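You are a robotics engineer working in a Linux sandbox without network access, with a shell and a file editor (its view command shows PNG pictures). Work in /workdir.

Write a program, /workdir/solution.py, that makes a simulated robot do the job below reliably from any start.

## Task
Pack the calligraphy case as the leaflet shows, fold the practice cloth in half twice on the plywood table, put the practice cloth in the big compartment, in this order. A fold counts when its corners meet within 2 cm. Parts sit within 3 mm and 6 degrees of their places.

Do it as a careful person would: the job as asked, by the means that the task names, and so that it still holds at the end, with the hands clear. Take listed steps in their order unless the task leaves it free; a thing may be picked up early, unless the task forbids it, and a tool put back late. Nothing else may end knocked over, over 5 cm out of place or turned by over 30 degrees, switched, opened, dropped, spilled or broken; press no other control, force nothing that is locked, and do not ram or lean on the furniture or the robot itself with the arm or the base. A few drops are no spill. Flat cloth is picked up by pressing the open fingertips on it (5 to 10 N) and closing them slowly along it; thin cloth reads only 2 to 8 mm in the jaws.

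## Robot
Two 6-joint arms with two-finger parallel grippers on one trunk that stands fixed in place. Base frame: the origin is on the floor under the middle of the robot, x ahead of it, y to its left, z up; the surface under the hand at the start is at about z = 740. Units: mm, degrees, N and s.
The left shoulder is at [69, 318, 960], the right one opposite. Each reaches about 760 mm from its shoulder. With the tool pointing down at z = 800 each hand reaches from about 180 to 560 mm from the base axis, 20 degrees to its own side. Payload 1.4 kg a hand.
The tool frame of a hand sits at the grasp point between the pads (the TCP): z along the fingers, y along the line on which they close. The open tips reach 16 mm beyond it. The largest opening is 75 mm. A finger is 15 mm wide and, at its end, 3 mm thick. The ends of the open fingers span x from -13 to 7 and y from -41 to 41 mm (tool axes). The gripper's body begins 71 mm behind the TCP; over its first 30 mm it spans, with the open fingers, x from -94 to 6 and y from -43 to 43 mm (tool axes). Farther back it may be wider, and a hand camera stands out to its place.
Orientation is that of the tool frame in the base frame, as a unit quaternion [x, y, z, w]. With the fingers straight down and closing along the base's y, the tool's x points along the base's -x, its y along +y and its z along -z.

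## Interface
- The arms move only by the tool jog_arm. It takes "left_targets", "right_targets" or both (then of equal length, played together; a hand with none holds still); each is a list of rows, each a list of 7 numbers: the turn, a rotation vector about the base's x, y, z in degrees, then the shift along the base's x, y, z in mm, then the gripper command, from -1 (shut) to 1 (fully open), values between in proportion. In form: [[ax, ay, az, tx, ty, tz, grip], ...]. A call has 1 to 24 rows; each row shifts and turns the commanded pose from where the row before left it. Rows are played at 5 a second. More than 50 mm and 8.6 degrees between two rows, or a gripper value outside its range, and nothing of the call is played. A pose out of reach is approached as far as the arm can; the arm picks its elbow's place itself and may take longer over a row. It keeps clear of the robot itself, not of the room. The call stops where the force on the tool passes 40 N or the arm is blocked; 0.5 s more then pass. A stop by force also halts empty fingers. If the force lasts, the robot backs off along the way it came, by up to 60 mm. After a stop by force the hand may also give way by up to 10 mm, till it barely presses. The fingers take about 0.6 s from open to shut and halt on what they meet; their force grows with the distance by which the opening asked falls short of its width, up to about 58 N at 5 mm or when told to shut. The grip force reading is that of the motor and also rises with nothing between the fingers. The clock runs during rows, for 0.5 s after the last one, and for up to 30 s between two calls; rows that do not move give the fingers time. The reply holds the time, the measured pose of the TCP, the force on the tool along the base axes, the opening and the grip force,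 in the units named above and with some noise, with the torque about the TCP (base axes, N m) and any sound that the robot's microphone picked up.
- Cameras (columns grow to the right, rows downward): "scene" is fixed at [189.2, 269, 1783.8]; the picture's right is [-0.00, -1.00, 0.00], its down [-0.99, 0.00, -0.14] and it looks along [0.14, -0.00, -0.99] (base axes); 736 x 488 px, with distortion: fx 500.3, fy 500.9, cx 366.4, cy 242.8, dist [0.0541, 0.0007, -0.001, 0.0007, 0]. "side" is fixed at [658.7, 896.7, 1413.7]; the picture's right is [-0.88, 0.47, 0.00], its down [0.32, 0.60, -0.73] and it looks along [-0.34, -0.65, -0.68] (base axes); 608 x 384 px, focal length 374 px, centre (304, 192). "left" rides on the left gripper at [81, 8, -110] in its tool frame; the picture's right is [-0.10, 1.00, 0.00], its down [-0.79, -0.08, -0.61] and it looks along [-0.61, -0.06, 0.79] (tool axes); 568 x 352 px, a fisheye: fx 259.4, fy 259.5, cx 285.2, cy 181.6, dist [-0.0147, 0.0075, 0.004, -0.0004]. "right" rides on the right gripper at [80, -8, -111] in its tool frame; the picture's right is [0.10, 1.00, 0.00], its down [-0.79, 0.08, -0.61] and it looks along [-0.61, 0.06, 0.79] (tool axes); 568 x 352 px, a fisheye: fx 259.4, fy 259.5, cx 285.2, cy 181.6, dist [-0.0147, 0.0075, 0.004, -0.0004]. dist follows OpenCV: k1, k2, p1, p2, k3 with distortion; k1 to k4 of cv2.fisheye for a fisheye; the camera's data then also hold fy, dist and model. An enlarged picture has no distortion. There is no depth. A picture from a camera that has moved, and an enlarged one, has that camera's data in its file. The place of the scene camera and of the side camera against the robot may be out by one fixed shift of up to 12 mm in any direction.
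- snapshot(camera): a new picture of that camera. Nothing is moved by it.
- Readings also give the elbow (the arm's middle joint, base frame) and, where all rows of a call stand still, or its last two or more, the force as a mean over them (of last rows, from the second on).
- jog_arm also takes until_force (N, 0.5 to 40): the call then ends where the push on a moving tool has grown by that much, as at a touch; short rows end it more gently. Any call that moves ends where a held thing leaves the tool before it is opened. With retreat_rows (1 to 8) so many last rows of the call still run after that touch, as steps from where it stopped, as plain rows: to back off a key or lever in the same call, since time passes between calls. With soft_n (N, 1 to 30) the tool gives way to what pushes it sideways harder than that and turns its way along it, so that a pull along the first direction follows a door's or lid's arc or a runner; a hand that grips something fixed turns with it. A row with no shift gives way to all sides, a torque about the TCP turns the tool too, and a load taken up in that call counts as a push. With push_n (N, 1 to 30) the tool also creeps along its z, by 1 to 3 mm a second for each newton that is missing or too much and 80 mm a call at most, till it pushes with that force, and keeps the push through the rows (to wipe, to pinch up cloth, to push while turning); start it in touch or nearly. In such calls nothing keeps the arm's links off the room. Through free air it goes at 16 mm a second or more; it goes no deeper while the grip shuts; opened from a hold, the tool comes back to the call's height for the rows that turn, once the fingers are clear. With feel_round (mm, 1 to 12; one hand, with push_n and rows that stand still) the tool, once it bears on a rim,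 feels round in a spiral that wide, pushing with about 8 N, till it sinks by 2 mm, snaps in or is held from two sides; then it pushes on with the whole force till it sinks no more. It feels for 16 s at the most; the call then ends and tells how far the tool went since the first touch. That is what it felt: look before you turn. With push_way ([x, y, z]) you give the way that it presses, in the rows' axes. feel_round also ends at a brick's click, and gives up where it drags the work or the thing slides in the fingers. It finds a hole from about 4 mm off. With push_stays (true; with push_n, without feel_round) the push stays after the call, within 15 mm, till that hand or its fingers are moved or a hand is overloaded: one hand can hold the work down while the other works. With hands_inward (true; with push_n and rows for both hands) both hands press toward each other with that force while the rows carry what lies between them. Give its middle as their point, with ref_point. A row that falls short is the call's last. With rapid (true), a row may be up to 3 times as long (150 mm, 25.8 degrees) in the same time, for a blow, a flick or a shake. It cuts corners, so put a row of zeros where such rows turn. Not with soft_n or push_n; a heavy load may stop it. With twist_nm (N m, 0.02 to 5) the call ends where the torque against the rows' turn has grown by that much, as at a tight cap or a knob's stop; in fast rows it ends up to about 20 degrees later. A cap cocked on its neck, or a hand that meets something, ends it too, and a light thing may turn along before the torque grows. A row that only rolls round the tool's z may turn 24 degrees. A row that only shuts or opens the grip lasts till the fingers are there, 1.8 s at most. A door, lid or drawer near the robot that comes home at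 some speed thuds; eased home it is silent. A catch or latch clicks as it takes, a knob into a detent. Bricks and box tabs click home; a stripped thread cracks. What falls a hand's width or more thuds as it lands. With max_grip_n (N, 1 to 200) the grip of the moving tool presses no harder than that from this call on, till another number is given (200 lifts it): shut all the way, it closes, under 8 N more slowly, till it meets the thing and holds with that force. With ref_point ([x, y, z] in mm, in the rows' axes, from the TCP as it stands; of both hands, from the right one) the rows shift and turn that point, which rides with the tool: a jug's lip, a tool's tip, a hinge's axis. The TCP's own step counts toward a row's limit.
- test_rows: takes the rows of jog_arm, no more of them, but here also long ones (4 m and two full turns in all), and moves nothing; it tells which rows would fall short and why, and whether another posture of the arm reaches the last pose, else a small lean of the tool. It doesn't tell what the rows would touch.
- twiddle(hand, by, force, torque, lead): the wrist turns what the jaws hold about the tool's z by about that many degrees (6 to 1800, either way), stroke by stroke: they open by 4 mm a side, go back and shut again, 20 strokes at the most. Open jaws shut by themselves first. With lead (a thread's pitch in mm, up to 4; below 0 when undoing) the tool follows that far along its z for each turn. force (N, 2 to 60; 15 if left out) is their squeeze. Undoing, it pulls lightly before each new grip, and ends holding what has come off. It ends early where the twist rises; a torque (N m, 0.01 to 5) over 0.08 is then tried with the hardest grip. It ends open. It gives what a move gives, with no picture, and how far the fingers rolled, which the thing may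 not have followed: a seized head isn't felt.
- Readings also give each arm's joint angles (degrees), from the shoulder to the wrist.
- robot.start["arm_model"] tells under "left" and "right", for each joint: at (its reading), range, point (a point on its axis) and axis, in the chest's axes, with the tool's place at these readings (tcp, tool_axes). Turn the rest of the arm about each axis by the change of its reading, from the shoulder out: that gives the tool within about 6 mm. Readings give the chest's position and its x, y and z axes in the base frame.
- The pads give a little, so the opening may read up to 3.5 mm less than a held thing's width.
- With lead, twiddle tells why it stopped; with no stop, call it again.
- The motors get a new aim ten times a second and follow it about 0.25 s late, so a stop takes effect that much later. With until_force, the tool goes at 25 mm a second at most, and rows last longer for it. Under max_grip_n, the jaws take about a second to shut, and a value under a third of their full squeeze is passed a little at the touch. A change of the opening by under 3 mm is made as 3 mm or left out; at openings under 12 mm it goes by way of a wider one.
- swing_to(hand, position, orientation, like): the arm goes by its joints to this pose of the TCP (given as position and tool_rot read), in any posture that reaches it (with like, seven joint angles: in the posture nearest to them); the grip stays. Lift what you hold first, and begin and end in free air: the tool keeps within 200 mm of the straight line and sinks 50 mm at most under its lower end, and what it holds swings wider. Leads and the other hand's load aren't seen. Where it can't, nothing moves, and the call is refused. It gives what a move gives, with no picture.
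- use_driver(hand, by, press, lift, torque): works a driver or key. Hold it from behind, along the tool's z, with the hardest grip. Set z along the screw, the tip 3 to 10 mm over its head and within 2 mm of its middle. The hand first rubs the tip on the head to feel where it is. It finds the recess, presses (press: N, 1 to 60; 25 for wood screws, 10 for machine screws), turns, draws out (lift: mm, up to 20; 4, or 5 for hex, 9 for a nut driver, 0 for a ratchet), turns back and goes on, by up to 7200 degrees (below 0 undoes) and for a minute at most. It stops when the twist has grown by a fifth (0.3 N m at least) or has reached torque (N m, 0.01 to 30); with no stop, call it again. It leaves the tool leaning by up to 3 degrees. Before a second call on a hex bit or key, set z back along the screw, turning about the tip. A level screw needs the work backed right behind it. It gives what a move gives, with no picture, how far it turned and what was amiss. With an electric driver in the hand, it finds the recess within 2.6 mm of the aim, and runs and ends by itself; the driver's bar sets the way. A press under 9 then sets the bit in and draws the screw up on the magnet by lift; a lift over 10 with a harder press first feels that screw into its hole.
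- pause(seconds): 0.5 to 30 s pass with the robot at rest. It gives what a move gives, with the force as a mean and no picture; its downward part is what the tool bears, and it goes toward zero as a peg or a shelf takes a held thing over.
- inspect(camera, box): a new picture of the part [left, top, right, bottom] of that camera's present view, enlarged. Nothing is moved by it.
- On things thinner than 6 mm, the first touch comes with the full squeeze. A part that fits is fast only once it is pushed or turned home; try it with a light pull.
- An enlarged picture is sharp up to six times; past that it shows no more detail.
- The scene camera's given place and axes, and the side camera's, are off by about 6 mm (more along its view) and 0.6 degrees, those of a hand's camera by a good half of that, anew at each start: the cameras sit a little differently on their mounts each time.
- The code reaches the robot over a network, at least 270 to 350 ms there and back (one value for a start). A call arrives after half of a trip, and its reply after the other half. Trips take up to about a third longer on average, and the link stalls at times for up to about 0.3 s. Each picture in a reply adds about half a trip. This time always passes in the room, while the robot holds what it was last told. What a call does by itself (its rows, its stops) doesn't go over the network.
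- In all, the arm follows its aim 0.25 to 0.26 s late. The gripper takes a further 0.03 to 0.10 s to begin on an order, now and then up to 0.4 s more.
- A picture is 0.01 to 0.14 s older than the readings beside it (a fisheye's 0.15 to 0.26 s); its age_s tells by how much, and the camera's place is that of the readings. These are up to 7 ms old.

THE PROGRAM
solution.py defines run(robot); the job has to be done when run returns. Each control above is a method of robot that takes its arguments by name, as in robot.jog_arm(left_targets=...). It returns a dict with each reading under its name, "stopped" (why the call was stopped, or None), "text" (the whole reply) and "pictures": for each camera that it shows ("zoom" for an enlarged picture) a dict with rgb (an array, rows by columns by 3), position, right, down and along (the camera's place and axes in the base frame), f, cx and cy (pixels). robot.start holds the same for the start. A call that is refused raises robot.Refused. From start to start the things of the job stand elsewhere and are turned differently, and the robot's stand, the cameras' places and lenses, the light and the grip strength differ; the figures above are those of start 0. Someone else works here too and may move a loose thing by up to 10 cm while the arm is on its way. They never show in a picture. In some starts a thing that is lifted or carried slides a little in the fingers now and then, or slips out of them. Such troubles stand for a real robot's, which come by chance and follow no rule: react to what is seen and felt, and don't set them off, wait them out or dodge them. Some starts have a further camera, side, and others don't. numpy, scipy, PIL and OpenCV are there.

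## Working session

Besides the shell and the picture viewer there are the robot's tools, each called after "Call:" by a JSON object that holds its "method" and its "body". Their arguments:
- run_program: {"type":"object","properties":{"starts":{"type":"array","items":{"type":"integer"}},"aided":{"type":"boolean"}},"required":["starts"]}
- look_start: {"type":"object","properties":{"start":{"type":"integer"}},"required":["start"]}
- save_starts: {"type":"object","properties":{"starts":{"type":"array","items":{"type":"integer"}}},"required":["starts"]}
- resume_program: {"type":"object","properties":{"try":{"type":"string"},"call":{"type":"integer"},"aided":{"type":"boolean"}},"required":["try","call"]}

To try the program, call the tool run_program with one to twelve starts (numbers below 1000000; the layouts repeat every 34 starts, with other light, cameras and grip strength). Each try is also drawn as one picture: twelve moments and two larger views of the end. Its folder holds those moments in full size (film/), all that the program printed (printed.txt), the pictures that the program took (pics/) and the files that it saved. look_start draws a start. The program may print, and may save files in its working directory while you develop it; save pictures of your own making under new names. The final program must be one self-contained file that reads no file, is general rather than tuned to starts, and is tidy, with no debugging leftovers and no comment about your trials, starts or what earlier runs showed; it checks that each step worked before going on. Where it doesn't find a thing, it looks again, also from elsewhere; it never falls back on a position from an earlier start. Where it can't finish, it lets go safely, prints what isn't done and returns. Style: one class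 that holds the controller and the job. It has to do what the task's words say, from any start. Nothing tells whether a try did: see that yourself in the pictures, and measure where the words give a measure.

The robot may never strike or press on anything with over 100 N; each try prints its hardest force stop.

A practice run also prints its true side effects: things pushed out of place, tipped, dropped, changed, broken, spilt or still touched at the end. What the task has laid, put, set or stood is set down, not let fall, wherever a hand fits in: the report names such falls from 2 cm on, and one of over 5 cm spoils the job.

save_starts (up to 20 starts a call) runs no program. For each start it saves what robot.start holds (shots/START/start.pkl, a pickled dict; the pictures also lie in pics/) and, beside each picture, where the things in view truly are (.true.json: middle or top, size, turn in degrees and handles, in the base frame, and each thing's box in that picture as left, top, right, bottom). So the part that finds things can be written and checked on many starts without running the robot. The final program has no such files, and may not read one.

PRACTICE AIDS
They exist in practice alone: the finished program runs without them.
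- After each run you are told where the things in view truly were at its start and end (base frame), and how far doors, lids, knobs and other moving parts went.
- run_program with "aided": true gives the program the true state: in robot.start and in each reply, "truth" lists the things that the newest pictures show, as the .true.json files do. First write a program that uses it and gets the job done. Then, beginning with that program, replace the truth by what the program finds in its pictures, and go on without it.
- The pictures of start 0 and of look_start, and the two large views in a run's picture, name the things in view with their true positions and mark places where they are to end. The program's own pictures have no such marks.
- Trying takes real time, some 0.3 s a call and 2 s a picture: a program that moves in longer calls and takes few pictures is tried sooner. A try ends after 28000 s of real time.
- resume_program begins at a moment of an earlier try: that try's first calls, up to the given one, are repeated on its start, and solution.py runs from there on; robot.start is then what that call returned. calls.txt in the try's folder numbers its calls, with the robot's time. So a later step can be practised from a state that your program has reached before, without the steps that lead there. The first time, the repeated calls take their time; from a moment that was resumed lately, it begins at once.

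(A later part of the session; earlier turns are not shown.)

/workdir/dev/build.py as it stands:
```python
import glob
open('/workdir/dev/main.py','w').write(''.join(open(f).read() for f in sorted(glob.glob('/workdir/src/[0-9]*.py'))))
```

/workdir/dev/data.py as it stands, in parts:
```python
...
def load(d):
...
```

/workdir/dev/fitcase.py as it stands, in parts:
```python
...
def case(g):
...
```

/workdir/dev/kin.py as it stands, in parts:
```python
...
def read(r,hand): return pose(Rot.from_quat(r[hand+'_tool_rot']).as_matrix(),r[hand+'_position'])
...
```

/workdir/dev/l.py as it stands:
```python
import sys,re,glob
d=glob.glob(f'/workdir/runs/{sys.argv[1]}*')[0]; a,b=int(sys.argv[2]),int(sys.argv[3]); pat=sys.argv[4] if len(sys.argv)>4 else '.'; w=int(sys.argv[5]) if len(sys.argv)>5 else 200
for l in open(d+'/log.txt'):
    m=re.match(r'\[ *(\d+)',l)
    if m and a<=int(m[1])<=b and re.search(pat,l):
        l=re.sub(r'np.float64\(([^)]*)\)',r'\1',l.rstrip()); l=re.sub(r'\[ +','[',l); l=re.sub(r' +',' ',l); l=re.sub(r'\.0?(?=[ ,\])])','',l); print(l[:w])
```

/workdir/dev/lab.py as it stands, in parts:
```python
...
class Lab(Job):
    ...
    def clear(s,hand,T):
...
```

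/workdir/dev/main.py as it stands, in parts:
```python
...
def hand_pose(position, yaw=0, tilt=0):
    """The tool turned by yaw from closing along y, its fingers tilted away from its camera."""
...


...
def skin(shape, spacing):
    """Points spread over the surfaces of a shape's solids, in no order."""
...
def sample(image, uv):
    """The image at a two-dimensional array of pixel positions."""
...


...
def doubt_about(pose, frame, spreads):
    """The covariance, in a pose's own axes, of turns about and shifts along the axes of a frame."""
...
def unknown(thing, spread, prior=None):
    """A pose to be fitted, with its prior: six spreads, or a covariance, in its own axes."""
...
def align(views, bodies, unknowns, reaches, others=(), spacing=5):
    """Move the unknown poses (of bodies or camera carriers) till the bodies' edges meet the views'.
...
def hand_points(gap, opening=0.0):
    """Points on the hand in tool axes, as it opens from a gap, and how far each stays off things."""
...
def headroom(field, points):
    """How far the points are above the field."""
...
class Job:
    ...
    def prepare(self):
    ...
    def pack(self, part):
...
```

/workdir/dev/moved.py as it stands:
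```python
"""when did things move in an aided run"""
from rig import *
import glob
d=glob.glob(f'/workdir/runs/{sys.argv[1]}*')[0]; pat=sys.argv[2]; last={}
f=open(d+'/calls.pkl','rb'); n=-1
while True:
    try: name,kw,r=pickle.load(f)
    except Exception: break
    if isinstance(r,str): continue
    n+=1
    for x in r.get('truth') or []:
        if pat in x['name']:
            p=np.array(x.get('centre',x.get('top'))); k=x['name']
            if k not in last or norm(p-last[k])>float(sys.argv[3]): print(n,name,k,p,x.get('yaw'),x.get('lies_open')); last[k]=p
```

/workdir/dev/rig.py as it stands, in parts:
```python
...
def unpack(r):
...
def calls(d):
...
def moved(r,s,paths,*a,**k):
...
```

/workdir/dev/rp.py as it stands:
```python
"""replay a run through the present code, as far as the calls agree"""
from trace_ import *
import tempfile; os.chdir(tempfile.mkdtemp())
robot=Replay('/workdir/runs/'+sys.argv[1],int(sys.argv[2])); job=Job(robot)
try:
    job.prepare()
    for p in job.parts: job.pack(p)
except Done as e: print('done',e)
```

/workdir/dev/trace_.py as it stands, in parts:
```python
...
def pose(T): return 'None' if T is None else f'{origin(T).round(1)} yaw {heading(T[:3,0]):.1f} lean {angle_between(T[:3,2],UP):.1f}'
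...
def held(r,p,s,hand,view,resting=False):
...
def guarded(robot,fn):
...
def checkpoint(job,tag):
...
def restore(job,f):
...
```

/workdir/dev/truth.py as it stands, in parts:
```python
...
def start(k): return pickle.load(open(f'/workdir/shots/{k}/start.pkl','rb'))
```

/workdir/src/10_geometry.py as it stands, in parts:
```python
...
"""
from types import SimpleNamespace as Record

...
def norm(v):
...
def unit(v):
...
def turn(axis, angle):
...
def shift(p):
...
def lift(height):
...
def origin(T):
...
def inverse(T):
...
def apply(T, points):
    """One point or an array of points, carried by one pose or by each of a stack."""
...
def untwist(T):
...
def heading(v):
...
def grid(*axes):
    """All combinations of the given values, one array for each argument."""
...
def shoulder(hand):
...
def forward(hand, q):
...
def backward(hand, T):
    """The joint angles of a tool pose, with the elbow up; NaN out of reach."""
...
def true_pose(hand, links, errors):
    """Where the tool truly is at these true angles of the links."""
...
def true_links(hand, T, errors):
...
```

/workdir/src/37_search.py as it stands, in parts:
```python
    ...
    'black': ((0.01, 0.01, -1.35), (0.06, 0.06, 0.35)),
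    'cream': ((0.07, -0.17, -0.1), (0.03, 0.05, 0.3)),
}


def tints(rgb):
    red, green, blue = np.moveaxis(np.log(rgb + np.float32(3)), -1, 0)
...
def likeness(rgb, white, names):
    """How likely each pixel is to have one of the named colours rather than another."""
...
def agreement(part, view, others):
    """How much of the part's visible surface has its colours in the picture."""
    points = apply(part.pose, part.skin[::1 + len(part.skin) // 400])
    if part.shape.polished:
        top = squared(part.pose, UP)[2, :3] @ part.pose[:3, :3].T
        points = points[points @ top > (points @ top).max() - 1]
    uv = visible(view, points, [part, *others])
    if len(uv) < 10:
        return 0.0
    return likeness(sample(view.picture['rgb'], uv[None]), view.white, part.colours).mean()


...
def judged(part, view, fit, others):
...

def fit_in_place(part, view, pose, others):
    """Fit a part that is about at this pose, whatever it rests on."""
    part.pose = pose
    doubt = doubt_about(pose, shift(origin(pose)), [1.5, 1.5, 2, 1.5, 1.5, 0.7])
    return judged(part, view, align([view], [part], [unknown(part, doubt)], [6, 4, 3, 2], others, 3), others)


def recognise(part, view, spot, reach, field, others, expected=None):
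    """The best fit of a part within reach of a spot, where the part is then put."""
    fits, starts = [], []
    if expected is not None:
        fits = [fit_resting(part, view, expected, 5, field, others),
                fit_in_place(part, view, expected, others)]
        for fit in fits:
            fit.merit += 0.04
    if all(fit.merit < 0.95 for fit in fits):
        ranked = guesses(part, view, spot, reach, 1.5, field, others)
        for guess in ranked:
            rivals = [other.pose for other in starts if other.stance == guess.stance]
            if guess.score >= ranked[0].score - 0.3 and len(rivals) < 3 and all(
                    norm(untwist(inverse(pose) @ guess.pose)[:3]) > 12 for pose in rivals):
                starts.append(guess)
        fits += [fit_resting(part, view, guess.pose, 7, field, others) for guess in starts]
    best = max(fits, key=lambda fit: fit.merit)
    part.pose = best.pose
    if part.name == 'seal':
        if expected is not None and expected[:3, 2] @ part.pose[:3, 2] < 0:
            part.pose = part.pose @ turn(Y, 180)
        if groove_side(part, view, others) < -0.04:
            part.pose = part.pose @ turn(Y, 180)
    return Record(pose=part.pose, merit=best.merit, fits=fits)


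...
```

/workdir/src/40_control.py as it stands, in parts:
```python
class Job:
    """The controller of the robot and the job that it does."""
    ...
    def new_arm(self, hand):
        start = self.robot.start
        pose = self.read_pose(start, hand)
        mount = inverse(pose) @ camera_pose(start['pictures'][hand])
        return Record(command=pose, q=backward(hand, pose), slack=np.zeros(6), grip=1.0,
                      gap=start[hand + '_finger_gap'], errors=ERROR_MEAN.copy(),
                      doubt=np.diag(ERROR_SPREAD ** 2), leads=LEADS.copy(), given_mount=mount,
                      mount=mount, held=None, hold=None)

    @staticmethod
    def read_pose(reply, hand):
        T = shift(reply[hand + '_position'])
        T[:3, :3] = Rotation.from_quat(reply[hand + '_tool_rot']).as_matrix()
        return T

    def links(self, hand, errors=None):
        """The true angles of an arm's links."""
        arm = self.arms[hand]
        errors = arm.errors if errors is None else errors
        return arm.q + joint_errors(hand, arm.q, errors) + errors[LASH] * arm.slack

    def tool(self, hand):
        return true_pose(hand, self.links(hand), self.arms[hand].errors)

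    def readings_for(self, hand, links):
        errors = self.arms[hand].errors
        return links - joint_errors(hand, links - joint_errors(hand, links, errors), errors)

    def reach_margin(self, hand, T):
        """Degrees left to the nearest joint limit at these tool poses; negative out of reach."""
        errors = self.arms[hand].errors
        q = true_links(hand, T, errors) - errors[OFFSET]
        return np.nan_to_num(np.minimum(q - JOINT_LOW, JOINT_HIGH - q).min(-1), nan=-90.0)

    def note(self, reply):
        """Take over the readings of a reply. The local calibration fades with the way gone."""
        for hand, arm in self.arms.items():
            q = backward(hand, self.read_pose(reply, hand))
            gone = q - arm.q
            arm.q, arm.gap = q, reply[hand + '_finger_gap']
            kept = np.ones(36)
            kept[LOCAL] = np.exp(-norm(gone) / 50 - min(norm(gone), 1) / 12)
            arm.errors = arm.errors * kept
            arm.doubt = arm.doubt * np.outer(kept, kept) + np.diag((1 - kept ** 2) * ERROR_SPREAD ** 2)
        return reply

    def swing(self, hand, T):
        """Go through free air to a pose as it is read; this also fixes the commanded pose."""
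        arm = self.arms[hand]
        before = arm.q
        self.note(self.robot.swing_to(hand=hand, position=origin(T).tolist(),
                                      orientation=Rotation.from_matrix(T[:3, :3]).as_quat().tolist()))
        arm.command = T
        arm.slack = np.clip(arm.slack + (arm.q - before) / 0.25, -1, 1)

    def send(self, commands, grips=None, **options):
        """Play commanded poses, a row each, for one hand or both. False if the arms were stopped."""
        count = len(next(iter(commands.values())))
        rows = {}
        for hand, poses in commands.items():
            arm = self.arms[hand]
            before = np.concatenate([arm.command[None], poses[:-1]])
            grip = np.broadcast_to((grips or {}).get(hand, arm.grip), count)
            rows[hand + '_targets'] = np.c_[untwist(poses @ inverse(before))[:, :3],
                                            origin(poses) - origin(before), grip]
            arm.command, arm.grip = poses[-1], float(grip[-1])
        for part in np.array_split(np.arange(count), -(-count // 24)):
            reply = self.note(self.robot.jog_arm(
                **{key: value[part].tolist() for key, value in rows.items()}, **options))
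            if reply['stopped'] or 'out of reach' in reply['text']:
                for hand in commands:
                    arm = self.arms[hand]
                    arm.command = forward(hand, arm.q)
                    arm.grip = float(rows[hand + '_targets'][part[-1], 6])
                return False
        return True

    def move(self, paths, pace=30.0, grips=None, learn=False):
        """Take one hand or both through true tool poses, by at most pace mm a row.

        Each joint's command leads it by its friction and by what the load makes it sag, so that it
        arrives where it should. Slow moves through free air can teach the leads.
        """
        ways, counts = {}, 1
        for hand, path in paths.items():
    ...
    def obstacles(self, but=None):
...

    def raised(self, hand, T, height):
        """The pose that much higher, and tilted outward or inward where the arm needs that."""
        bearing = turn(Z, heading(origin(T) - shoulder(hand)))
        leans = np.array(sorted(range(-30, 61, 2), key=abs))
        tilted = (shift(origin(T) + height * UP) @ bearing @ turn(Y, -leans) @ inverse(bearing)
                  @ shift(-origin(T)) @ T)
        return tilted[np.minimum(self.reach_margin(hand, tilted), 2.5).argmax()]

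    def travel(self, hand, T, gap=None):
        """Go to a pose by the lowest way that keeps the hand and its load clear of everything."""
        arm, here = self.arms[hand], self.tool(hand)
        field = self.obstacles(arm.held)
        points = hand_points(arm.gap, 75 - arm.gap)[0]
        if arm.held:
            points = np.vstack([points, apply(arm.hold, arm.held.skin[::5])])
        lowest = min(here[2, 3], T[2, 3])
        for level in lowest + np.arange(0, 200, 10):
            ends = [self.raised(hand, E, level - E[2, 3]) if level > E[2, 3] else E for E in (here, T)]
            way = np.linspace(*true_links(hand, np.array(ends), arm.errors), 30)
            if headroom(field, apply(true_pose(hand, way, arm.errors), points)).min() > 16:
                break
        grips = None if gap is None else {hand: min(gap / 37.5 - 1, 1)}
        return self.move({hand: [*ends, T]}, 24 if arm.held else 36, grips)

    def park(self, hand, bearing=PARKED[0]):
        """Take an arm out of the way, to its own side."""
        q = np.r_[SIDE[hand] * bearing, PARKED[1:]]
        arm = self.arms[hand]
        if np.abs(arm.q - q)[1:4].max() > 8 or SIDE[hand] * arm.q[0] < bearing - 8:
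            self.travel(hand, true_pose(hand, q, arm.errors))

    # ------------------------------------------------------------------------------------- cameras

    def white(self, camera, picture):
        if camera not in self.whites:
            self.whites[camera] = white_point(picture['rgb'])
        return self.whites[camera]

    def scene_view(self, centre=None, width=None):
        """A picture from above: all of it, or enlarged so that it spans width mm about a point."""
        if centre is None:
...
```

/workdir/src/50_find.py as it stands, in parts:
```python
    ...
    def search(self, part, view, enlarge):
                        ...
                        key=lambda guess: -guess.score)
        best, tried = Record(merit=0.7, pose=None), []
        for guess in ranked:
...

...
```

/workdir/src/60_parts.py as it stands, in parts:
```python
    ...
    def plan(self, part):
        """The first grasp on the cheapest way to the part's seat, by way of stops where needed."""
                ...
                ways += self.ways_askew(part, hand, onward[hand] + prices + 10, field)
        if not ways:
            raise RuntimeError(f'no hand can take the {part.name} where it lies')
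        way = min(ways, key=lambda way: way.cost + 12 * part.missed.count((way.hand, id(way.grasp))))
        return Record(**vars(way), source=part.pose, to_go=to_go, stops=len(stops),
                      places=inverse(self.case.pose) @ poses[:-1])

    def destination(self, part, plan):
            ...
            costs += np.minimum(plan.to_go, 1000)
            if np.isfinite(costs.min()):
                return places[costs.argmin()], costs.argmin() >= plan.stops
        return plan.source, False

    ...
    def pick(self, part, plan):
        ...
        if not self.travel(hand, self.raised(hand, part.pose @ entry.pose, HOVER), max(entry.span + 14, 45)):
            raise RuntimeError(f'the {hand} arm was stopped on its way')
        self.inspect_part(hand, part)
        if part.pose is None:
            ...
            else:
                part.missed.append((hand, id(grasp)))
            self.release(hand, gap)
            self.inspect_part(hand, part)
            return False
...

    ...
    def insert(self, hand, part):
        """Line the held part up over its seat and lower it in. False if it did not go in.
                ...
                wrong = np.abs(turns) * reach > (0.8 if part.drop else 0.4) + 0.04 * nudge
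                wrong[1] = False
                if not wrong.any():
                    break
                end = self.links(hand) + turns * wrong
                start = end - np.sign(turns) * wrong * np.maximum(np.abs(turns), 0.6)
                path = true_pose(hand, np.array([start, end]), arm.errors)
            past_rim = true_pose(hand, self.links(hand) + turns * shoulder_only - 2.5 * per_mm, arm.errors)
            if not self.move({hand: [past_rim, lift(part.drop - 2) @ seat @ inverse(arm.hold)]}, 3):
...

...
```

```bash
cd /workdir; cat > dev/ed.py <<'E'
def sub(f,a,b):
    f='/workdir/src/'+f; s=open(f).read(); assert s.count(a)==1,(f,a,s.count(a)); open(f,'w').write(s.replace(a,b))
def between(f,a,b,new):
    """replace from the start of a up to the start of b"""
    f='/workdir/src/'+f; s=open(f).read(); assert s.count(a)==1,(f,a,s.count(a)); i=s.index(a); j=s.index(b,i+1) if b else len(s); open(f,'w').write(s[:i]+new+s[j:])
E
cd dev; python - <<'E'
from ed import *
f='40_control.py'
sub(f,"mount=mount, held=None, hold=None)","mount=mount, held=None, hold=None, astray=False)")
sub(f,"        arm.command = T\n","        arm.command, arm.astray = T, False\n")
between(f,"    def send(self","    def move(self",'''    @staticmethod
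    def rows(start, poses, grip):
        before = np.concatenate([start[None], poses[:-1]])
        return np.c_[untwist(poses @ inverse(before))[:, :3], origin(poses) - origin(before),
                     np.broadcast_to(grip, len(poses))]

    def send(self, commands, grips=None, **options):
        """Play commanded poses, a row each, for one hand or both. False if they fell short.

        A stop makes the measured poses the commanded ones, for both arms.
        """
        rows = {hand: self.rows(self.arms[hand].command, poses, (grips or {}).get(hand, self.arms[hand].grip))
                for hand, poses in commands.items()}
        count = len(next(iter(commands.values())))
        for part in np.array_split(np.arange(count), -(-count // 24)):
            reply = self.note(self.robot.jog_arm(
                **{hand + '_targets': rows[hand][part].tolist() for hand in rows}, **options))
            short = 'out of reach' in reply['text']
            for hand, arm in self.arms.items():
                if hand in rows:
                    arm.command, arm.grip = commands[hand][part[-1]], float(rows[hand][part[-1], 6])
                    arm.astray |= short or 'push_n' in options
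                if reply['stopped'] or short and hand in rows:
                    arm.command = forward(hand, arm.q)
            if reply['stopped'] or short:
                return False
        return True

    def allowed(self, hand, T):
        """Whether the robot would let the tool go to a pose; it keeps well clear of its own body."""
        arm = self.arms[hand]
        aim = self.readings_for(hand, true_links(hand, shift((-4, 0, 0)) @ T, arm.errors))
        if np.isnan(aim).any():
            return True
        poses = forward(hand, np.linspace(backward(hand, arm.command), aim, 7)[1:])
        reply = self.robot.test_rows(**{hand + '_targets': self.rows(arm.command, poses, arm.grip).tolist()})
        return '6: the arm would meet' not in reply['text']

''')
between(f,"    def raised(self","    def park(self",'''    def raised(self, hand, T, height):
        """The pose that much higher, and tilted or drawn inward where the arm needs that."""
        bearing = turn(Z, heading(origin(T) - shoulder(hand)))
        lean, inward = grid(np.arange(-30, 61, 2), (0, 0.3, 0.6))
        poses = (shift(origin(T)) @ bearing @ shift(height * np.c_[-inward, 0 * lean, 1 + 0 * lean])
                 @ turn(Y, -lean) @ inverse(bearing) @ shift(-origin(T)) @ T)
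        cost = np.abs(lean) + 60 * inward - 100 * np.minimum(self.reach_margin(hand, poses), 2.5)
        return poses[cost.argmin()]

    def route(self, hand, T):
        """The lowest and straightest way to a pose that keeps the hand and its load clear."""
        arm, here = self.arms[hand], self.tool(hand)
        field = self.obstacles(arm.held)
        points = hand_points(arm.gap, 75 - arm.gap)[0]
        if arm.held:
            points = np.vstack([points, apply(arm.hold, arm.held.skin[:300])])
        best = (-np.inf, None)
        for rise, inward in sorted(zip(*grid(np.arange(0, 200, 10), (0, 50, 100, 150))), key=sum):
            level = min(here[2, 3], T[2, 3]) + rise
            path = [self.raised(hand, E, level - E[2, 3]) if level > E[2, 3] else E for E in (here, T)]
            if inward:
                middle = true_pose(hand, true_links(hand, np.array(path), arm.errors).mean(0), arm.errors)
                path.insert(1, shift(inward * unit((shoulder(hand) - origin(middle)) * (1, 1, 0))) @ middle)
            if self.reach_margin(hand, np.array(path)).min() > -2:
                links = true_links(hand, np.array(path), arm.errors)
                way = np.linspace(links[:-1], links[1:], 24).reshape(-1, 6)
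                room = headroom(field, apply(true_pose(hand, way, arm.errors), points)).min()
                if room > best[0] + 3 or room > 16:
                    best = room, path
                if room > 16:
                    break
        return [*(best[1] or []), T]

    def travel(self, hand, T, gap=None):
        """Go to a pose through free air. If the command has gone astray, fix it on arrival."""
        arm = self.arms[hand]
        grips = None if gap is None else {hand: min(gap / 37.5 - 1, 1)}
        done = self.move({hand: self.route(hand, T)}, 24 if arm.held else 36, grips)
        if done and (arm.astray or norm(origin(self.tool(hand) - T)) > 9):
            with suppress(self.robot.Refused):
                self.swing(hand, forward(hand, arm.q))
        return done

''')
sub('10_geometry.py',"from types import SimpleNamespace as Record","from contextlib import suppress\nfrom types import SimpleNamespace as Record")
f='37_search.py'
sub(f,"""    'cream': ((0.07, -0.17, -0.1), (0.03, 0.05, 0.3)),
}
""","""    'cream': ((0.07, -0.17, -0.1), (0.03, 0.05, 0.3)),
}
# What some of them also look like, in shade or lit by the red felt.
SHADES = {'white': ['grey'], 'black': ['ebony', 'slate'], 'slate': ['ebony', 'black']}
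""")
sub(f,"    return likeness(sample(view.picture['rgb'], uv[None]), view.white, part.colours).mean()",
"""    colours = {name for colour in part.colours for name in [colour, *SHADES.get(colour, ())]}
    return likeness(sample(view.picture['rgb'], uv[None]), view.white, colours).mean()""")
between(f,"def fit_in_place(","def recognise(",'''def fit_in_place(part, view, pose, field, others):
    """Fit a part that is about at this pose, whatever it rests on."""
    part.pose = pose
    doubt = doubt_about(pose, shift(origin(pose)), [1.5, 1.5, 2, 1.5, 1.5, 0.7])
    fit = align([view], [part], [unknown(part, doubt)], [6, 4, 3, 2], others, 3)
    points = part.skin @ part.pose[:3, :3].T
    above = headroom(field, points * (1.2, 1.2, 0) + origin(part.pose)).max() + points[:, 2].min()
    part.pose = lift(max(0.0, -above)) @ part.pose
    return judged(part, view, fit, others)


''')
sub(f,"fit_in_place(part, view, expected, others)]","fit_in_place(part, view, expected, field, others)]")
sub('50_find.py',"Record(merit=0.7, pose=None)","Record(merit=0.65, pose=None)")
f='60_parts.py'
sub(f,"""        if not ways:
            raise RuntimeError(f'no hand can take the {part.name} where it lies')
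        way = min(ways, key=lambda way: way.cost + 12 * part.missed.count((way.hand, id(way.grasp))))
        return Record(**vars(way), source=part.pose, to_go=to_go, stops=len(stops),
                      places=inverse(self.case.pose) @ poses[:-1])
""","""        for way in sorted(ways, key=lambda way: way.cost + 12 * part.missed.count((way.hand, id(way.grasp)))):
            if self.allowed(way.hand, part.pose @ way.entry.pose):
                return Record(**vars(way), source=part.pose, to_go=to_go, stops=len(stops),
                              places=inverse(self.case.pose) @ poses[:-1])
        raise RuntimeError(f'no hand can take the {part.name} where it lies')
""")
sub(f,"""            if np.isfinite(costs.min()):
                return places[costs.argmin()], costs.argmin() >= plan.stops
""","""            for k in np.argsort(costs)[:np.isfinite(costs).sum()]:
                if self.allowed(plan.hand, places[k] @ hold):
                    return places[k], k >= plan.stops
""")
sub(f,"""            raise RuntimeError(f'the {hand} arm was stopped on its way')
""","""            part.missed.append((hand, id(grasp)))
            return False
""")
sub(f,"""                wrong[1] = False
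                if not wrong.any():
                    break
""","""                lost = abs(turns[1] / per_mm[1] + 6.5) > 6
                wrong[1] = False
                if lost or not wrong.any():
                    break
""")
sub(f,"""            past_rim = true_pose(""","""            if lost or np.abs(turns * reach)[3:].max() > 1.6:
                continue
            past_rim = true_pose(""")
E
python build.py; cd ..; timeout 500 python dev/rp.py 016_start35 140 2>&1 | tail -3 | cut -c1-200; grep -c "6: the arm would" /dev/null; python - <<'E'
import pickle
D=pickle.load(open('/workdir/runs/017_start3/map.pkl','rb'))
print([t for T,t in D if 'row 5, 6' in t][:1]); print([t for T,t in D if 'row 5 (' in t][:1])
E
```

```text
[ 18     4] recognise ink bottle merit 1.15 [(0.89, 0.79), (0.46, 0.6), (0.42, 0.53), (0.46, 0.58)] [410.1 338.7 782. ] yaw 2.6 lean 0.3 moved None true [([401.0, 340.0, 782.0], 24.0, 0)]
[ 18     4] SURVEY [('beige brush', [421.0, 427.0, 764.0]), ('brown brush', [421.0, 387.0, 764.0]), ('paperweight', [446.0, 489.0, 758.0]), ('paperweight', [334.0, 513.0, 755.0]), ('paste pot', [556.0
done (19, 'swing_to')
0
["left hand would fall short: row 5, 6 (row 5: the arm would meet the robot's body; short by 17.0 mm and 4.0 degrees; no clear posture reaches the last pose from here; it does with the tool turned by [-18.0, 24.0, 0.0] degrees about the base axes)"]
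[]
```

```bash
cd /workdir/dev; python - <<'E'
from ed import *
sub('40_control.py',"""        return '6: the arm would meet' not in reply['text']""","""        return "robot's body" not in reply['text']""")
E
python build.py; cat > sol_pack.py <<'E'
import sys; sys.path.insert(0,'/workdir/dev')
from trace_ import *
def work(job):
    job.prepare()
    for k,part in enumerate(job.parts):
        checkpoint(job,f'p{k}')
        job.pack(part)
    checkpoint(job,'packed')
def run(robot): guarded(robot,work)
E
cp sol_pack.py ../solution.py; cat > t33.py <<'E'
from trace_ import *
class R:
    class Refused(Exception): pass
    start=None
    def test_rows(s,**k): return {'text':''}
c=calls('/workdir/runs/015_start35')[0]; r=R(); r.start=unpack(c[2]); j=Job(r); restore(j,__import__('glob').glob('/workdir/runs/015_start35/ck_*')[0])
t=time.time(); T=hand_pose((400,500,800)); print([origin(x).round() for x in j.route('left',T)],j.allowed('left',T),time.time()-t)
j.leaflet.pose=shift((-120,0,0))@j.leaflet.pose; j.arms['left'].q=backward('left',hand_pose((430,540,800)));t=time.time(); print([origin(x).round() for x in j.route('left',hand_pose((400,-100,800)))],time.time()-t)
E
python t33.py
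```

```text
[array([343., 395., 999.]), array([400., 500., 800.]), array([400., 500., 800.])] True 0.028632164001464844
[array([442., 533., 850.]), array([ 400., -100.,  850.]), array([ 400., -100.,  800.])] 0.032621145248413086
```

Call:
{"method": "run_program", "body": {"starts": [0,13,33,3,31,8], "aided": true}}

```text
start 0: the program ran to its end; ended at 1273 s after 834 calls; force stops 0; side effects: none; picture: runs/018_start0/film.png
truly, at the start (base frame, mm): beige writing brush middle [413.0, 578.0, 764.0], turned -90.0 degrees; brass paperweight middle [363.0, 670.0, 748.0], turned 84.0 degrees; brown writing brush middle [413.0, 538.0, 764.0], turned -90.0 degrees; brass paperweight middle [473.0, 623.0, 758.0], turned -90.0 degrees; ink stone middle [256.0, 414.0, 760.0], turned 9.0 degrees; black ink bottle middle [486.0, 493.0, 782.0], turned -90.0 degrees; stone seal middle [459.0, 388.0, 768.0], turned 10.0 degrees; seal paste pot middle [567.0, 606.0, 760.0], turned 93.0 degrees; ink stone cover middle [408.0, 455.0, 757.0], turned -90.0 degrees; paste pot cover middle [551.0, 484.0, 763.0], turned -132.0 degrees; practice cloth middle [414.0, 219.0, 741.0], its own corners [[240.0, 364.0, 741.0], [237.0, 90.0, 741.0], [580.0, 82.0, 741.0], [583.0, 355.0, 741.0]], 100% lying open; plywood table top [598.0, 205.0, 740.0], turned 90.0 degrees; big compartment top [398.0, -45.0, 744.0], turned -90.0 degrees; calligraphy case middle [398.0, -140.0, 753.0], turned -90.0 degrees; calligraphy parts board middle [413.0, 525.0, 750.0], turned -90.0 degrees
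truly, at the end (base frame, mm): beige writing brush middle [400.0, -150.0, 763.0], turned -90.0 degrees; brass paperweight middle [344.0, -79.0, 753.0], turned -92.0 degrees; brown writing brush middle [399.0, -179.0, 763.0], turned -90.0 degrees; brass paperweight middle [475.0, 624.0, 758.0], turned -91.0 degrees; ink stone middle [256.0, 414.0, 760.0], turned 9.0 degrees; black ink bottle middle [486.0, 493.0, 782.0], turned -90.0 degrees; stone seal middle [459.0, 388.0, 768.0], turned 10.0 degrees; seal paste pot middle [567.0, 606.0, 760.0], turned 93.0 degrees; ink stone cover middle [408.0, 455.0, 757.0], turned -90.0 degrees; paste pot cover middle [551.0, 484.0, 763.0], turned -132.0 degrees; practice cloth middle [414.0, 219.0, 741.0], its own corners [[240.0, 364.0, 741.0], [237.0, 90.0, 741.0], [580.0, 82.0, 741.0], [583.0, 355.0, 741.0]], 100% lying open; plywood table top [598.0, 205.0, 740.0], turned 90.0 degrees; big compartment top [398.0, -45.0, 744.0], turned -90.0 degrees; calligraphy case middle [398.0, -140.0, 753.0], turned -90.0 degrees; calligraphy parts board middle [413.0, 525.0, 750.0], turned -90.0 degrees; blue letter tile middle [438.0, -489.0, 780.0], turned -90.0 degrees
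FAILED RuntimeError('the paperweight would not go into its place') at call 834

start 13: the program ran to its end; ended at 97 s after 66 calls; force stops 0; side effects: none; picture: runs/018_start13/film.png
truly, at the start (base frame, mm): beige writing brush middle [411.0, 567.0, 764.0], turned -91.0 degrees; brass paperweight middle [252.0, 634.0, 758.0], turned -110.0 degrees; brown writing brush middle [411.0, 527.0, 764.0], turned -91.0 degrees; brass paperweight middle [453.0, 649.0, 756.0], turned -2.0 degrees; ink stone middle [297.0, 446.0, 760.0], turned -91.0 degrees; black ink bottle middle [522.0, 686.0, 756.0], turned 1.0 degrees; stone seal middle [288.0, 383.0, 768.0], turned 176.0 degrees; seal paste pot middle [564.0, 438.0, 760.0], turned -158.0 degrees; ink stone cover middle [404.0, 445.0, 757.0], turned -91.0 degrees; paste pot cover middle [545.0, 504.0, 763.0], turned -91.0 degrees; practice cloth middle [414.0, 219.0, 741.0], its own corners [[240.0, 364.0, 741.0], [237.0, 90.0, 741.0], [580.0, 82.0, 741.0], [583.0, 355.0, 741.0]], 100% lying open; plywood table top [598.0, 205.0, 740.0], turned 90.0 degrees; big compartment top [398.0, -45.0, 744.0], turned -90.0 degrees; calligraphy case middle [398.0, -140.0, 753.0], turned -90.0 degrees; calligraphy parts board middle [410.0, 515.0, 750.0], turned -91.0 degrees
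truly, at the end (base frame, mm): beige writing brush middle [401.0, -2.0, 750.0], turned -90.0 degrees; brass paperweight middle [252.0, 634.0, 758.0], turned -110.0 degrees; brown writing brush middle [411.0, 527.0, 764.0], turned -91.0 degrees; brass paperweight middle [453.0, 649.0, 756.0], turned -2.0 degrees; ink stone middle [297.0, 446.0, 760.0], turned -91.0 degrees; black ink bottle middle [522.0, 686.0, 756.0], turned 1.0 degrees; stone seal middle [288.0, 383.0, 768.0], turned 176.0 degrees; seal paste pot middle [564.0, 438.0, 760.0], turned -158.0 degrees; ink stone cover middle [404.0, 445.0, 757.0], turned -91.0 degrees; paste pot cover middle [545.0, 504.0, 763.0], turned -91.0 degrees; practice cloth middle [414.0, 219.0, 741.0], its own corners [[240.0, 364.0, 741.0], [237.0, 90.0, 741.0], [580.0, 82.0, 741.0], [583.0, 355.0, 741.0]], 100% lying open; plywood table top [598.0, 205.0, 740.0], turned 90.0 degrees; big compartment top [398.0, -45.0, 744.0], turned -90.0 degrees; calligraphy case middle [398.0, -140.0, 753.0], turned -90.0 degrees; blue letter tile middle [438.0, -489.0, 780.0], turned -90.0 degrees; orange letter tile middle [438.0, -531.0, 780.0], turned -90.0 degrees
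FAILED RuntimeError('no hand can take the beige brush where it lies') at call 66

start 33: the program ran to its end; ended at 742 s after 439 calls; force stops 0; side effects: none; picture: runs/018_start33/film.png
truly, at the start (base frame, mm): beige writing brush middle [413.0, 528.0, 764.0], turned -90.0 degrees; brass paperweight middle [265.0, 436.0, 758.0], turned -58.0 degrees; brown writing brush middle [413.0, 488.0, 764.0], turned -90.0 degrees; brass paperweight middle [405.0, 613.0, 749.0], turned 84.0 degrees; ink stone middle [283.0, 341.0, 758.0], turned 12.0 degrees; black ink bottle middle [265.0, 532.0, 782.0], turned -39.0 degrees; stone seal middle [628.0, 529.0, 750.0], turned 137.0 degrees; seal paste pot middle [593.0, 584.0, 756.0], turned 157.0 degrees; ink stone cover middle [408.0, 405.0, 757.0], turned -90.0 degrees; paste pot cover middle [548.0, 467.0, 763.0], turned -90.0 degrees; practice cloth middle [414.0, 169.0, 741.0], its own corners [[240.0, 314.0, 741.0], [237.0, 40.0, 741.0], [581.0, 32.0, 741.0], [583.0, 305.0, 741.0]], 100% lying open; plywood table top [598.0, 155.0, 740.0], turned 90.0 degrees; big compartment top [398.0, -95.0, 744.0], turned -90.0 degrees; calligraphy case middle [398.0, -190.0, 753.0], turned -90.0 degrees; calligraphy parts board middle [413.0, 475.0, 750.0], turned -90.0 degrees
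truly, at the end (base frame, mm): beige writing brush middle [401.0, -199.0, 763.0], turned -90.0 degrees; brass paperweight middle [455.0, -262.0, 764.0], turned 90.0 degrees; brown writing brush middle [399.0, -229.0, 763.0], turned -90.0 degrees; brass paperweight middle [341.0, -263.0, 764.0], turned -91.0 degrees; ink stone middle [333.0, -326.0, 763.0], turned -90.0 degrees; black ink bottle middle [265.0, 532.0, 782.0], turned -39.0 degrees; stone seal middle [628.0, 529.0, 750.0], turned 137.0 degrees; seal paste pot middle [484.0, -327.0, 763.0], turned -21.0 degrees; ink stone cover middle [332.0, -327.0, 775.0], turned 90.0 degrees; paste pot cover middle [485.0, -328.0, 781.0], turned -64.0 degrees; practice cloth middle [414.0, 169.0, 741.0], its own corners [[240.0, 314.0, 741.0], [237.0, 40.0, 741.0], [581.0, 32.0, 741.0], [583.0, 305.0, 741.0]], 100% lying open; plywood table top [598.0, 155.0, 740.0], turned 90.0 degrees; big compartment top [398.0, -95.0, 744.0], turned -90.0 degrees; calligraphy case middle [398.0, -190.0, 753.0], turned -90.0 degrees; blue letter tile middle [438.0, -539.0, 780.0], turned -90.0 degrees; orange letter tile middle [438.0, -581.0, 780.0], turned -90.0 degrees
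FAILED RuntimeError('no hand can take the seal where it lies') at call 439

start 3: the program ran to its end; ended at 652 s after 443 calls; force stops 0; side effects: cal stone is still touched; picture: runs/018_start3/film.png
truly, at the start (base frame, mm): beige writing brush middle [413.0, 528.0, 764.0], turned -90.0 degrees; brass paperweight middle [498.0, 610.0, 749.0], turned -85.0 degrees; brown writing brush middle [413.0, 488.0, 764.0], turned -90.0 degrees; brass paperweight middle [529.0, 567.0, 758.0], turned -81.0 degrees; ink stone middle [238.0, 375.0, 758.0], turned -5.0 degrees; black ink bottle middle [486.0, 443.0, 782.0], turned -90.0 degrees; stone seal middle [558.0, 520.0, 777.0], turned 13.0 degrees; seal paste pot middle [512.0, 383.0, 760.0], turned 121.0 degrees; ink stone cover middle [408.0, 405.0, 757.0], turned -90.0 degrees; paste pot cover middle [548.0, 467.0, 763.0], turned -90.0 degrees; practice cloth middle [414.0, 170.0, 741.0], its own corners [[240.0, 314.0, 741.0], [237.0, 40.0, 741.0], [580.0, 32.0, 741.0], [583.0, 305.0, 741.0]], 100% lying open; plywood table top [598.0, 155.0, 740.0], turned 90.0 degrees; big compartment top [398.0, -95.0, 744.0], turned -90.0 degrees; calligraphy case middle [398.0, -190.0, 753.0], turned -90.0 degrees; calligraphy parts board middle [413.0, 475.0, 750.0], turned -90.0 degrees
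truly, at the end (base frame, mm): beige writing brush middle [399.0, -198.0, 763.0], turned -90.0 degrees; brass paperweight middle [454.0, -263.0, 764.0], turned 89.0 degrees; brown writing brush middle [400.0, -228.0, 763.0], turned -90.0 degrees; brass paperweight middle [343.0, -262.0, 764.0], turned 91.0 degrees; ink stone middle [396.0, -128.0, 787.0], turned -93.0 degrees; black ink bottle middle [486.0, 443.0, 782.0], turned -90.0 degrees; stone seal middle [558.0, 520.0, 777.0], turned 13.0 degrees; seal paste pot middle [485.0, -329.0, 763.0], turned 93.0 degrees; ink stone cover middle [408.0, 405.0, 757.0], turned -90.0 degrees; paste pot cover middle [548.0, 467.0, 763.0], turned -90.0 degrees; practice cloth middle [414.0, 170.0, 741.0], its own corners [[240.0, 314.0, 741.0], [237.0, 40.0, 741.0], [580.0, 32.0, 741.0], [583.0, 305.0, 741.0]], 100% lying open; plywood table top [598.0, 155.0, 740.0], turned 90.0 degrees; big compartment top [398.0, -95.0, 744.0], turned -90.0 degrees; calligraphy case middle [398.0, -190.0, 753.0], turned -90.0 degrees; calligraphy parts board middle [413.0, 475.0, 750.0], turned -90.0 degrees; blue letter tile middle [438.0, -539.0, 780.0], turned -90.0 degrees
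FAILED RuntimeError('the ink stone could not be set down') at call 443

start 31: the program ran to its end; ended at 449 s after 282 calls; force stops 0; side effects: none; picture: runs/018_start31/film.png
truly, at the start (base frame, mm): beige writing brush middle [463.0, 578.0, 764.0], turned -90.0 degrees; brass paperweight middle [453.0, 642.0, 758.0], turned 39.0 degrees; brown writing brush middle [463.0, 538.0, 764.0], turned -90.0 degrees; brass paperweight middle [345.0, 668.0, 749.0], turned 84.0 degrees; ink stone middle [289.0, 487.0, 758.0], turned 0.0 degrees; black ink bottle middle [551.0, 694.0, 756.0], turned -2.0 degrees; stone seal middle [495.0, 407.0, 777.0], turned 136.0 degrees; seal paste pot middle [633.0, 602.0, 759.0], turned -9.0 degrees; ink stone cover middle [618.0, 428.0, 757.0], turned 1.0 degrees; paste pot cover middle [598.0, 517.0, 763.0], turned -90.0 degrees; practice cloth middle [464.0, 219.0, 741.0], its own corners [[290.0, 363.0, 741.0], [288.0, 91.0, 741.0], [630.0, 83.0, 741.0], [630.0, 354.0, 749.0]], 100% lying open; plywood table top [648.0, 205.0, 740.0], turned 90.0 degrees; big compartment top [448.0, -45.0, 744.0], turned -90.0 degrees; calligraphy case middle [448.0, -140.0, 753.0], turned -90.0 degrees; calligraphy parts board middle [463.0, 525.0, 750.0], turned -90.0 degrees
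truly, at the end (base frame, mm): beige writing brush middle [451.0, -149.0, 763.0], turned -90.0 degrees; brass paperweight middle [391.0, -213.0, 764.0], turned 89.0 degrees; brown writing brush middle [449.0, -179.0, 763.0], turned -90.0 degrees; brass paperweight middle [504.0, -213.0, 764.0], turned -90.0 degrees; ink stone middle [289.0, 487.0, 758.0], turned 0.0 degrees; black ink bottle middle [551.0, 694.0, 756.0], turned -2.0 degrees; stone seal middle [483.0, 359.0, 751.0], turned 178.0 degrees; seal paste pot middle [633.0, 602.0, 759.0], turned -9.0 degrees; ink stone cover middle [618.0, 428.0, 757.0], turned 1.0 degrees; paste pot cover middle [598.0, 517.0, 763.0], turned -90.0 degrees; practice cloth middle [464.0, 219.0, 741.0], its own corners [[290.0, 363.0, 741.0], [288.0, 91.0, 741.0], [630.0, 83.0, 741.0], [630.0, 354.0, 750.0]], 100% lying open; plywood table top [648.0, 205.0, 740.0], turned 90.0 degrees; big compartment top [448.0, -45.0, 744.0], turned -90.0 degrees; calligraphy parts board middle [463.0, 525.0, 750.0], turned -90.0 degrees; blue letter tile middle [488.0, -489.0, 780.0], turned -90.0 degrees; orange letter tile middle [488.0, -531.0, 780.0], turned -90.0 degrees
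FAILED RuntimeError('the paste pot was not found') at call 282

start 8: the program ran to its end; ended at 213 s after 137 calls; force stops 0; side effects: none; picture: runs/018_start8/film.png
truly, at the start (base frame, mm): beige writing brush middle [415.0, 511.0, 764.0], turned -90.0 degrees; brass paperweight middle [309.0, 628.0, 749.0], turned -150.0 degrees; brown writing brush middle [415.0, 471.0, 764.0], turned -90.0 degrees; brass paperweight middle [468.0, 607.0, 748.0], turned 84.0 degrees; ink stone middle [241.0, 368.0, 758.0], turned 178.0 degrees; black ink bottle middle [488.0, 426.0, 782.0], turned -90.0 degrees; stone seal middle [300.0, 383.0, 777.0], turned 105.0 degrees; seal paste pot middle [561.0, 360.0, 760.0], turned -113.0 degrees; ink stone cover middle [409.0, 389.0, 757.0], turned -90.0 degrees; paste pot cover middle [257.0, 462.0, 763.0], turned -46.0 degrees; practice cloth middle [414.0, 170.0, 741.0], its own corners [[240.0, 314.0, 741.0], [237.0, 40.0, 741.0], [580.0, 32.0, 741.0], [583.0, 305.0, 741.0]], 100% lying open; plywood table top [598.0, 155.0, 740.0], turned 90.0 degrees; big compartment top [398.0, -95.0, 744.0], turned -90.0 degrees; calligraphy case middle [398.0, -190.0, 753.0], turned -90.0 degrees; calligraphy parts board middle [415.0, 459.0, 750.0], turned -90.0 degrees
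truly, at the end (base frame, mm): beige writing brush middle [402.0, -198.0, 763.0], turned -90.0 degrees; brass paperweight middle [309.0, 628.0, 749.0], turned -150.0 degrees; brown writing brush middle [400.0, -229.0, 763.0], turned -90.0 degrees; brass paperweight middle [468.0, 608.0, 748.0], turned 84.0 degrees; ink stone middle [241.0, 368.0, 758.0], turned 178.0 degrees; black ink bottle middle [488.0, 426.0, 782.0], turned -90.0 degrees; stone seal middle [300.0, 382.0, 777.0], turned 105.0 degrees; seal paste pot middle [561.0, 360.0, 760.0], turned -113.0 degrees; ink stone cover middle [409.0, 388.0, 757.0], turned -90.0 degrees; paste pot cover middle [257.0, 462.0, 763.0], turned -46.0 degrees; practice cloth middle [414.0, 170.0, 741.0], its own corners [[240.0, 314.0, 741.0], [237.0, 40.0, 741.0], [580.0, 32.0, 741.0], [583.0, 305.0, 741.0]], 100% lying open; plywood table top [598.0, 155.0, 740.0], turned 90.0 degrees; big compartment top [398.0, -95.0, 744.0], turned -90.0 degrees; calligraphy parts board middle [415.0, 458.0, 750.0], turned -90.0 degrees; blue letter tile middle [438.0, -539.0, 780.0], turned -90.0 degrees; calligraphy case middle [398.0, -190.0, 753.0], turned -90.0 degrees
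FAILED RuntimeError('no hand can take the paperweight where it lies') at call 137
```

```bash
cd /workdir
python dev/moved.py 018_start31 seal\$ 3 | head; python dev/moved.py 018_start31 "stone seal" 3 | head -5; F='s/cpu [0-9.]*//; s/change \[[^]]*\]//'; P='recognise paperw|PICK|INSERT|PACKED|PLAN|STOP|dest|gap left [0-9.]* ->';  python dev/l.py 018_start8 120 140 "$P" 200 | sed -e "$F"; echo;  python dev/l.py 018_start0 130 260 'PICK|INSERT|PACKED|PLAN|STOP|dest' 170 | sed -e "$F" | head -30; echo;  python dev/l.py 018_start13 55 70 'recog|PICK|dest' 200
```

```text
0 start stone seal [495. 407. 777.] 136.0 None
61 jog_arm stone seal [483. 359. 751.] 178.0 None
[123 189] INSERT brown brush True
[126 193] PACKED brown brush beside 0.87 above 0.82
[127 193] PLAN paperweight left grasp [2.1 -0 11.1] cost 0 tool [477 605 760] tilt 7 q [35 72 -47 -29 -4 -41]
[130 201] recognise paperweight merit 1.42 [(0.98, 0.95), (1, 0.95)] [477.8 605.7 749.8] yaw 173.9 lean 1 moved [-0.8 0.5 0.8] true [([309, 628, 749], -150, 0), ([468, 607, 748], 84, 90)]
[133 207] gap left 15 -> 17.9
[134 208] gap left 0 -> 17.5
[135 211] gap left 40 -> 39.5
[137 213] recognise paperweight merit 1.34 [(0.94, 0.98), (0.89, 0.98)] [479.4 606 747.9] yaw 173.1 lean 90 moved [1.6 0.3 -1.9] true [([309, 628, 749], -150, 0), ([468, 608, 748], 84, 90)]
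[137 213] PICK paperweight False gap 39.5

[131 215] PACKED brown brush beside 1.55 above 0.03
[132 215] PLAN paperweight left grasp [0 -0 10.5] cost 0 tool [364 669 760] tilt 0 q [45 71 -44 -26 0 -51]
[142 236] PICK paperweight False gap 33.6
[143 236] PLAN paperweight left grasp [-32 10.4 0 ] cost 14 ASKEW [-22 -2 22 4 -4 -9] tool [397 660 769] tilt 32 q [32 78 -49 -23 31 -66]
[154 253] PICK paperweight True gap 17.7
[156 257] dest [-65 60 49] yaw 60 lean 90 False
[169 280] PLAN paperweight left grasp [-11.3 0 9.8] cost 0 tool [340 -78 800] tilt 45 q [-34 59 -12 -46 -46 89]
[179 300] PICK paperweight True gap 15.6
[181 303] dest [-65 95 13] yaw -90 lean 0 False
[194 325] PLAN paperweight right grasp [0 -0 16] cost 2 tool [334 -49 769] tilt 0 q [49 41 9 -50 1 42]
[202 346] PICK paperweight True gap 15.6
[204 349] dest [-56 -73 24.5] yaw 180 lean 0 True

[56 76] PICK beige brush True gap 10.6
[58 79] dest [0 135 10] yaw -0 lean 0 False
[66 96] recognise beige brush merit 0.99 [(0.93, 0.37), (0.95, 0.36)] [397.1 -2.5 748 ] yaw 0.5 lean 1 moved [1 2 0.2] true [([401, -2, 750], -90, 90)]
```

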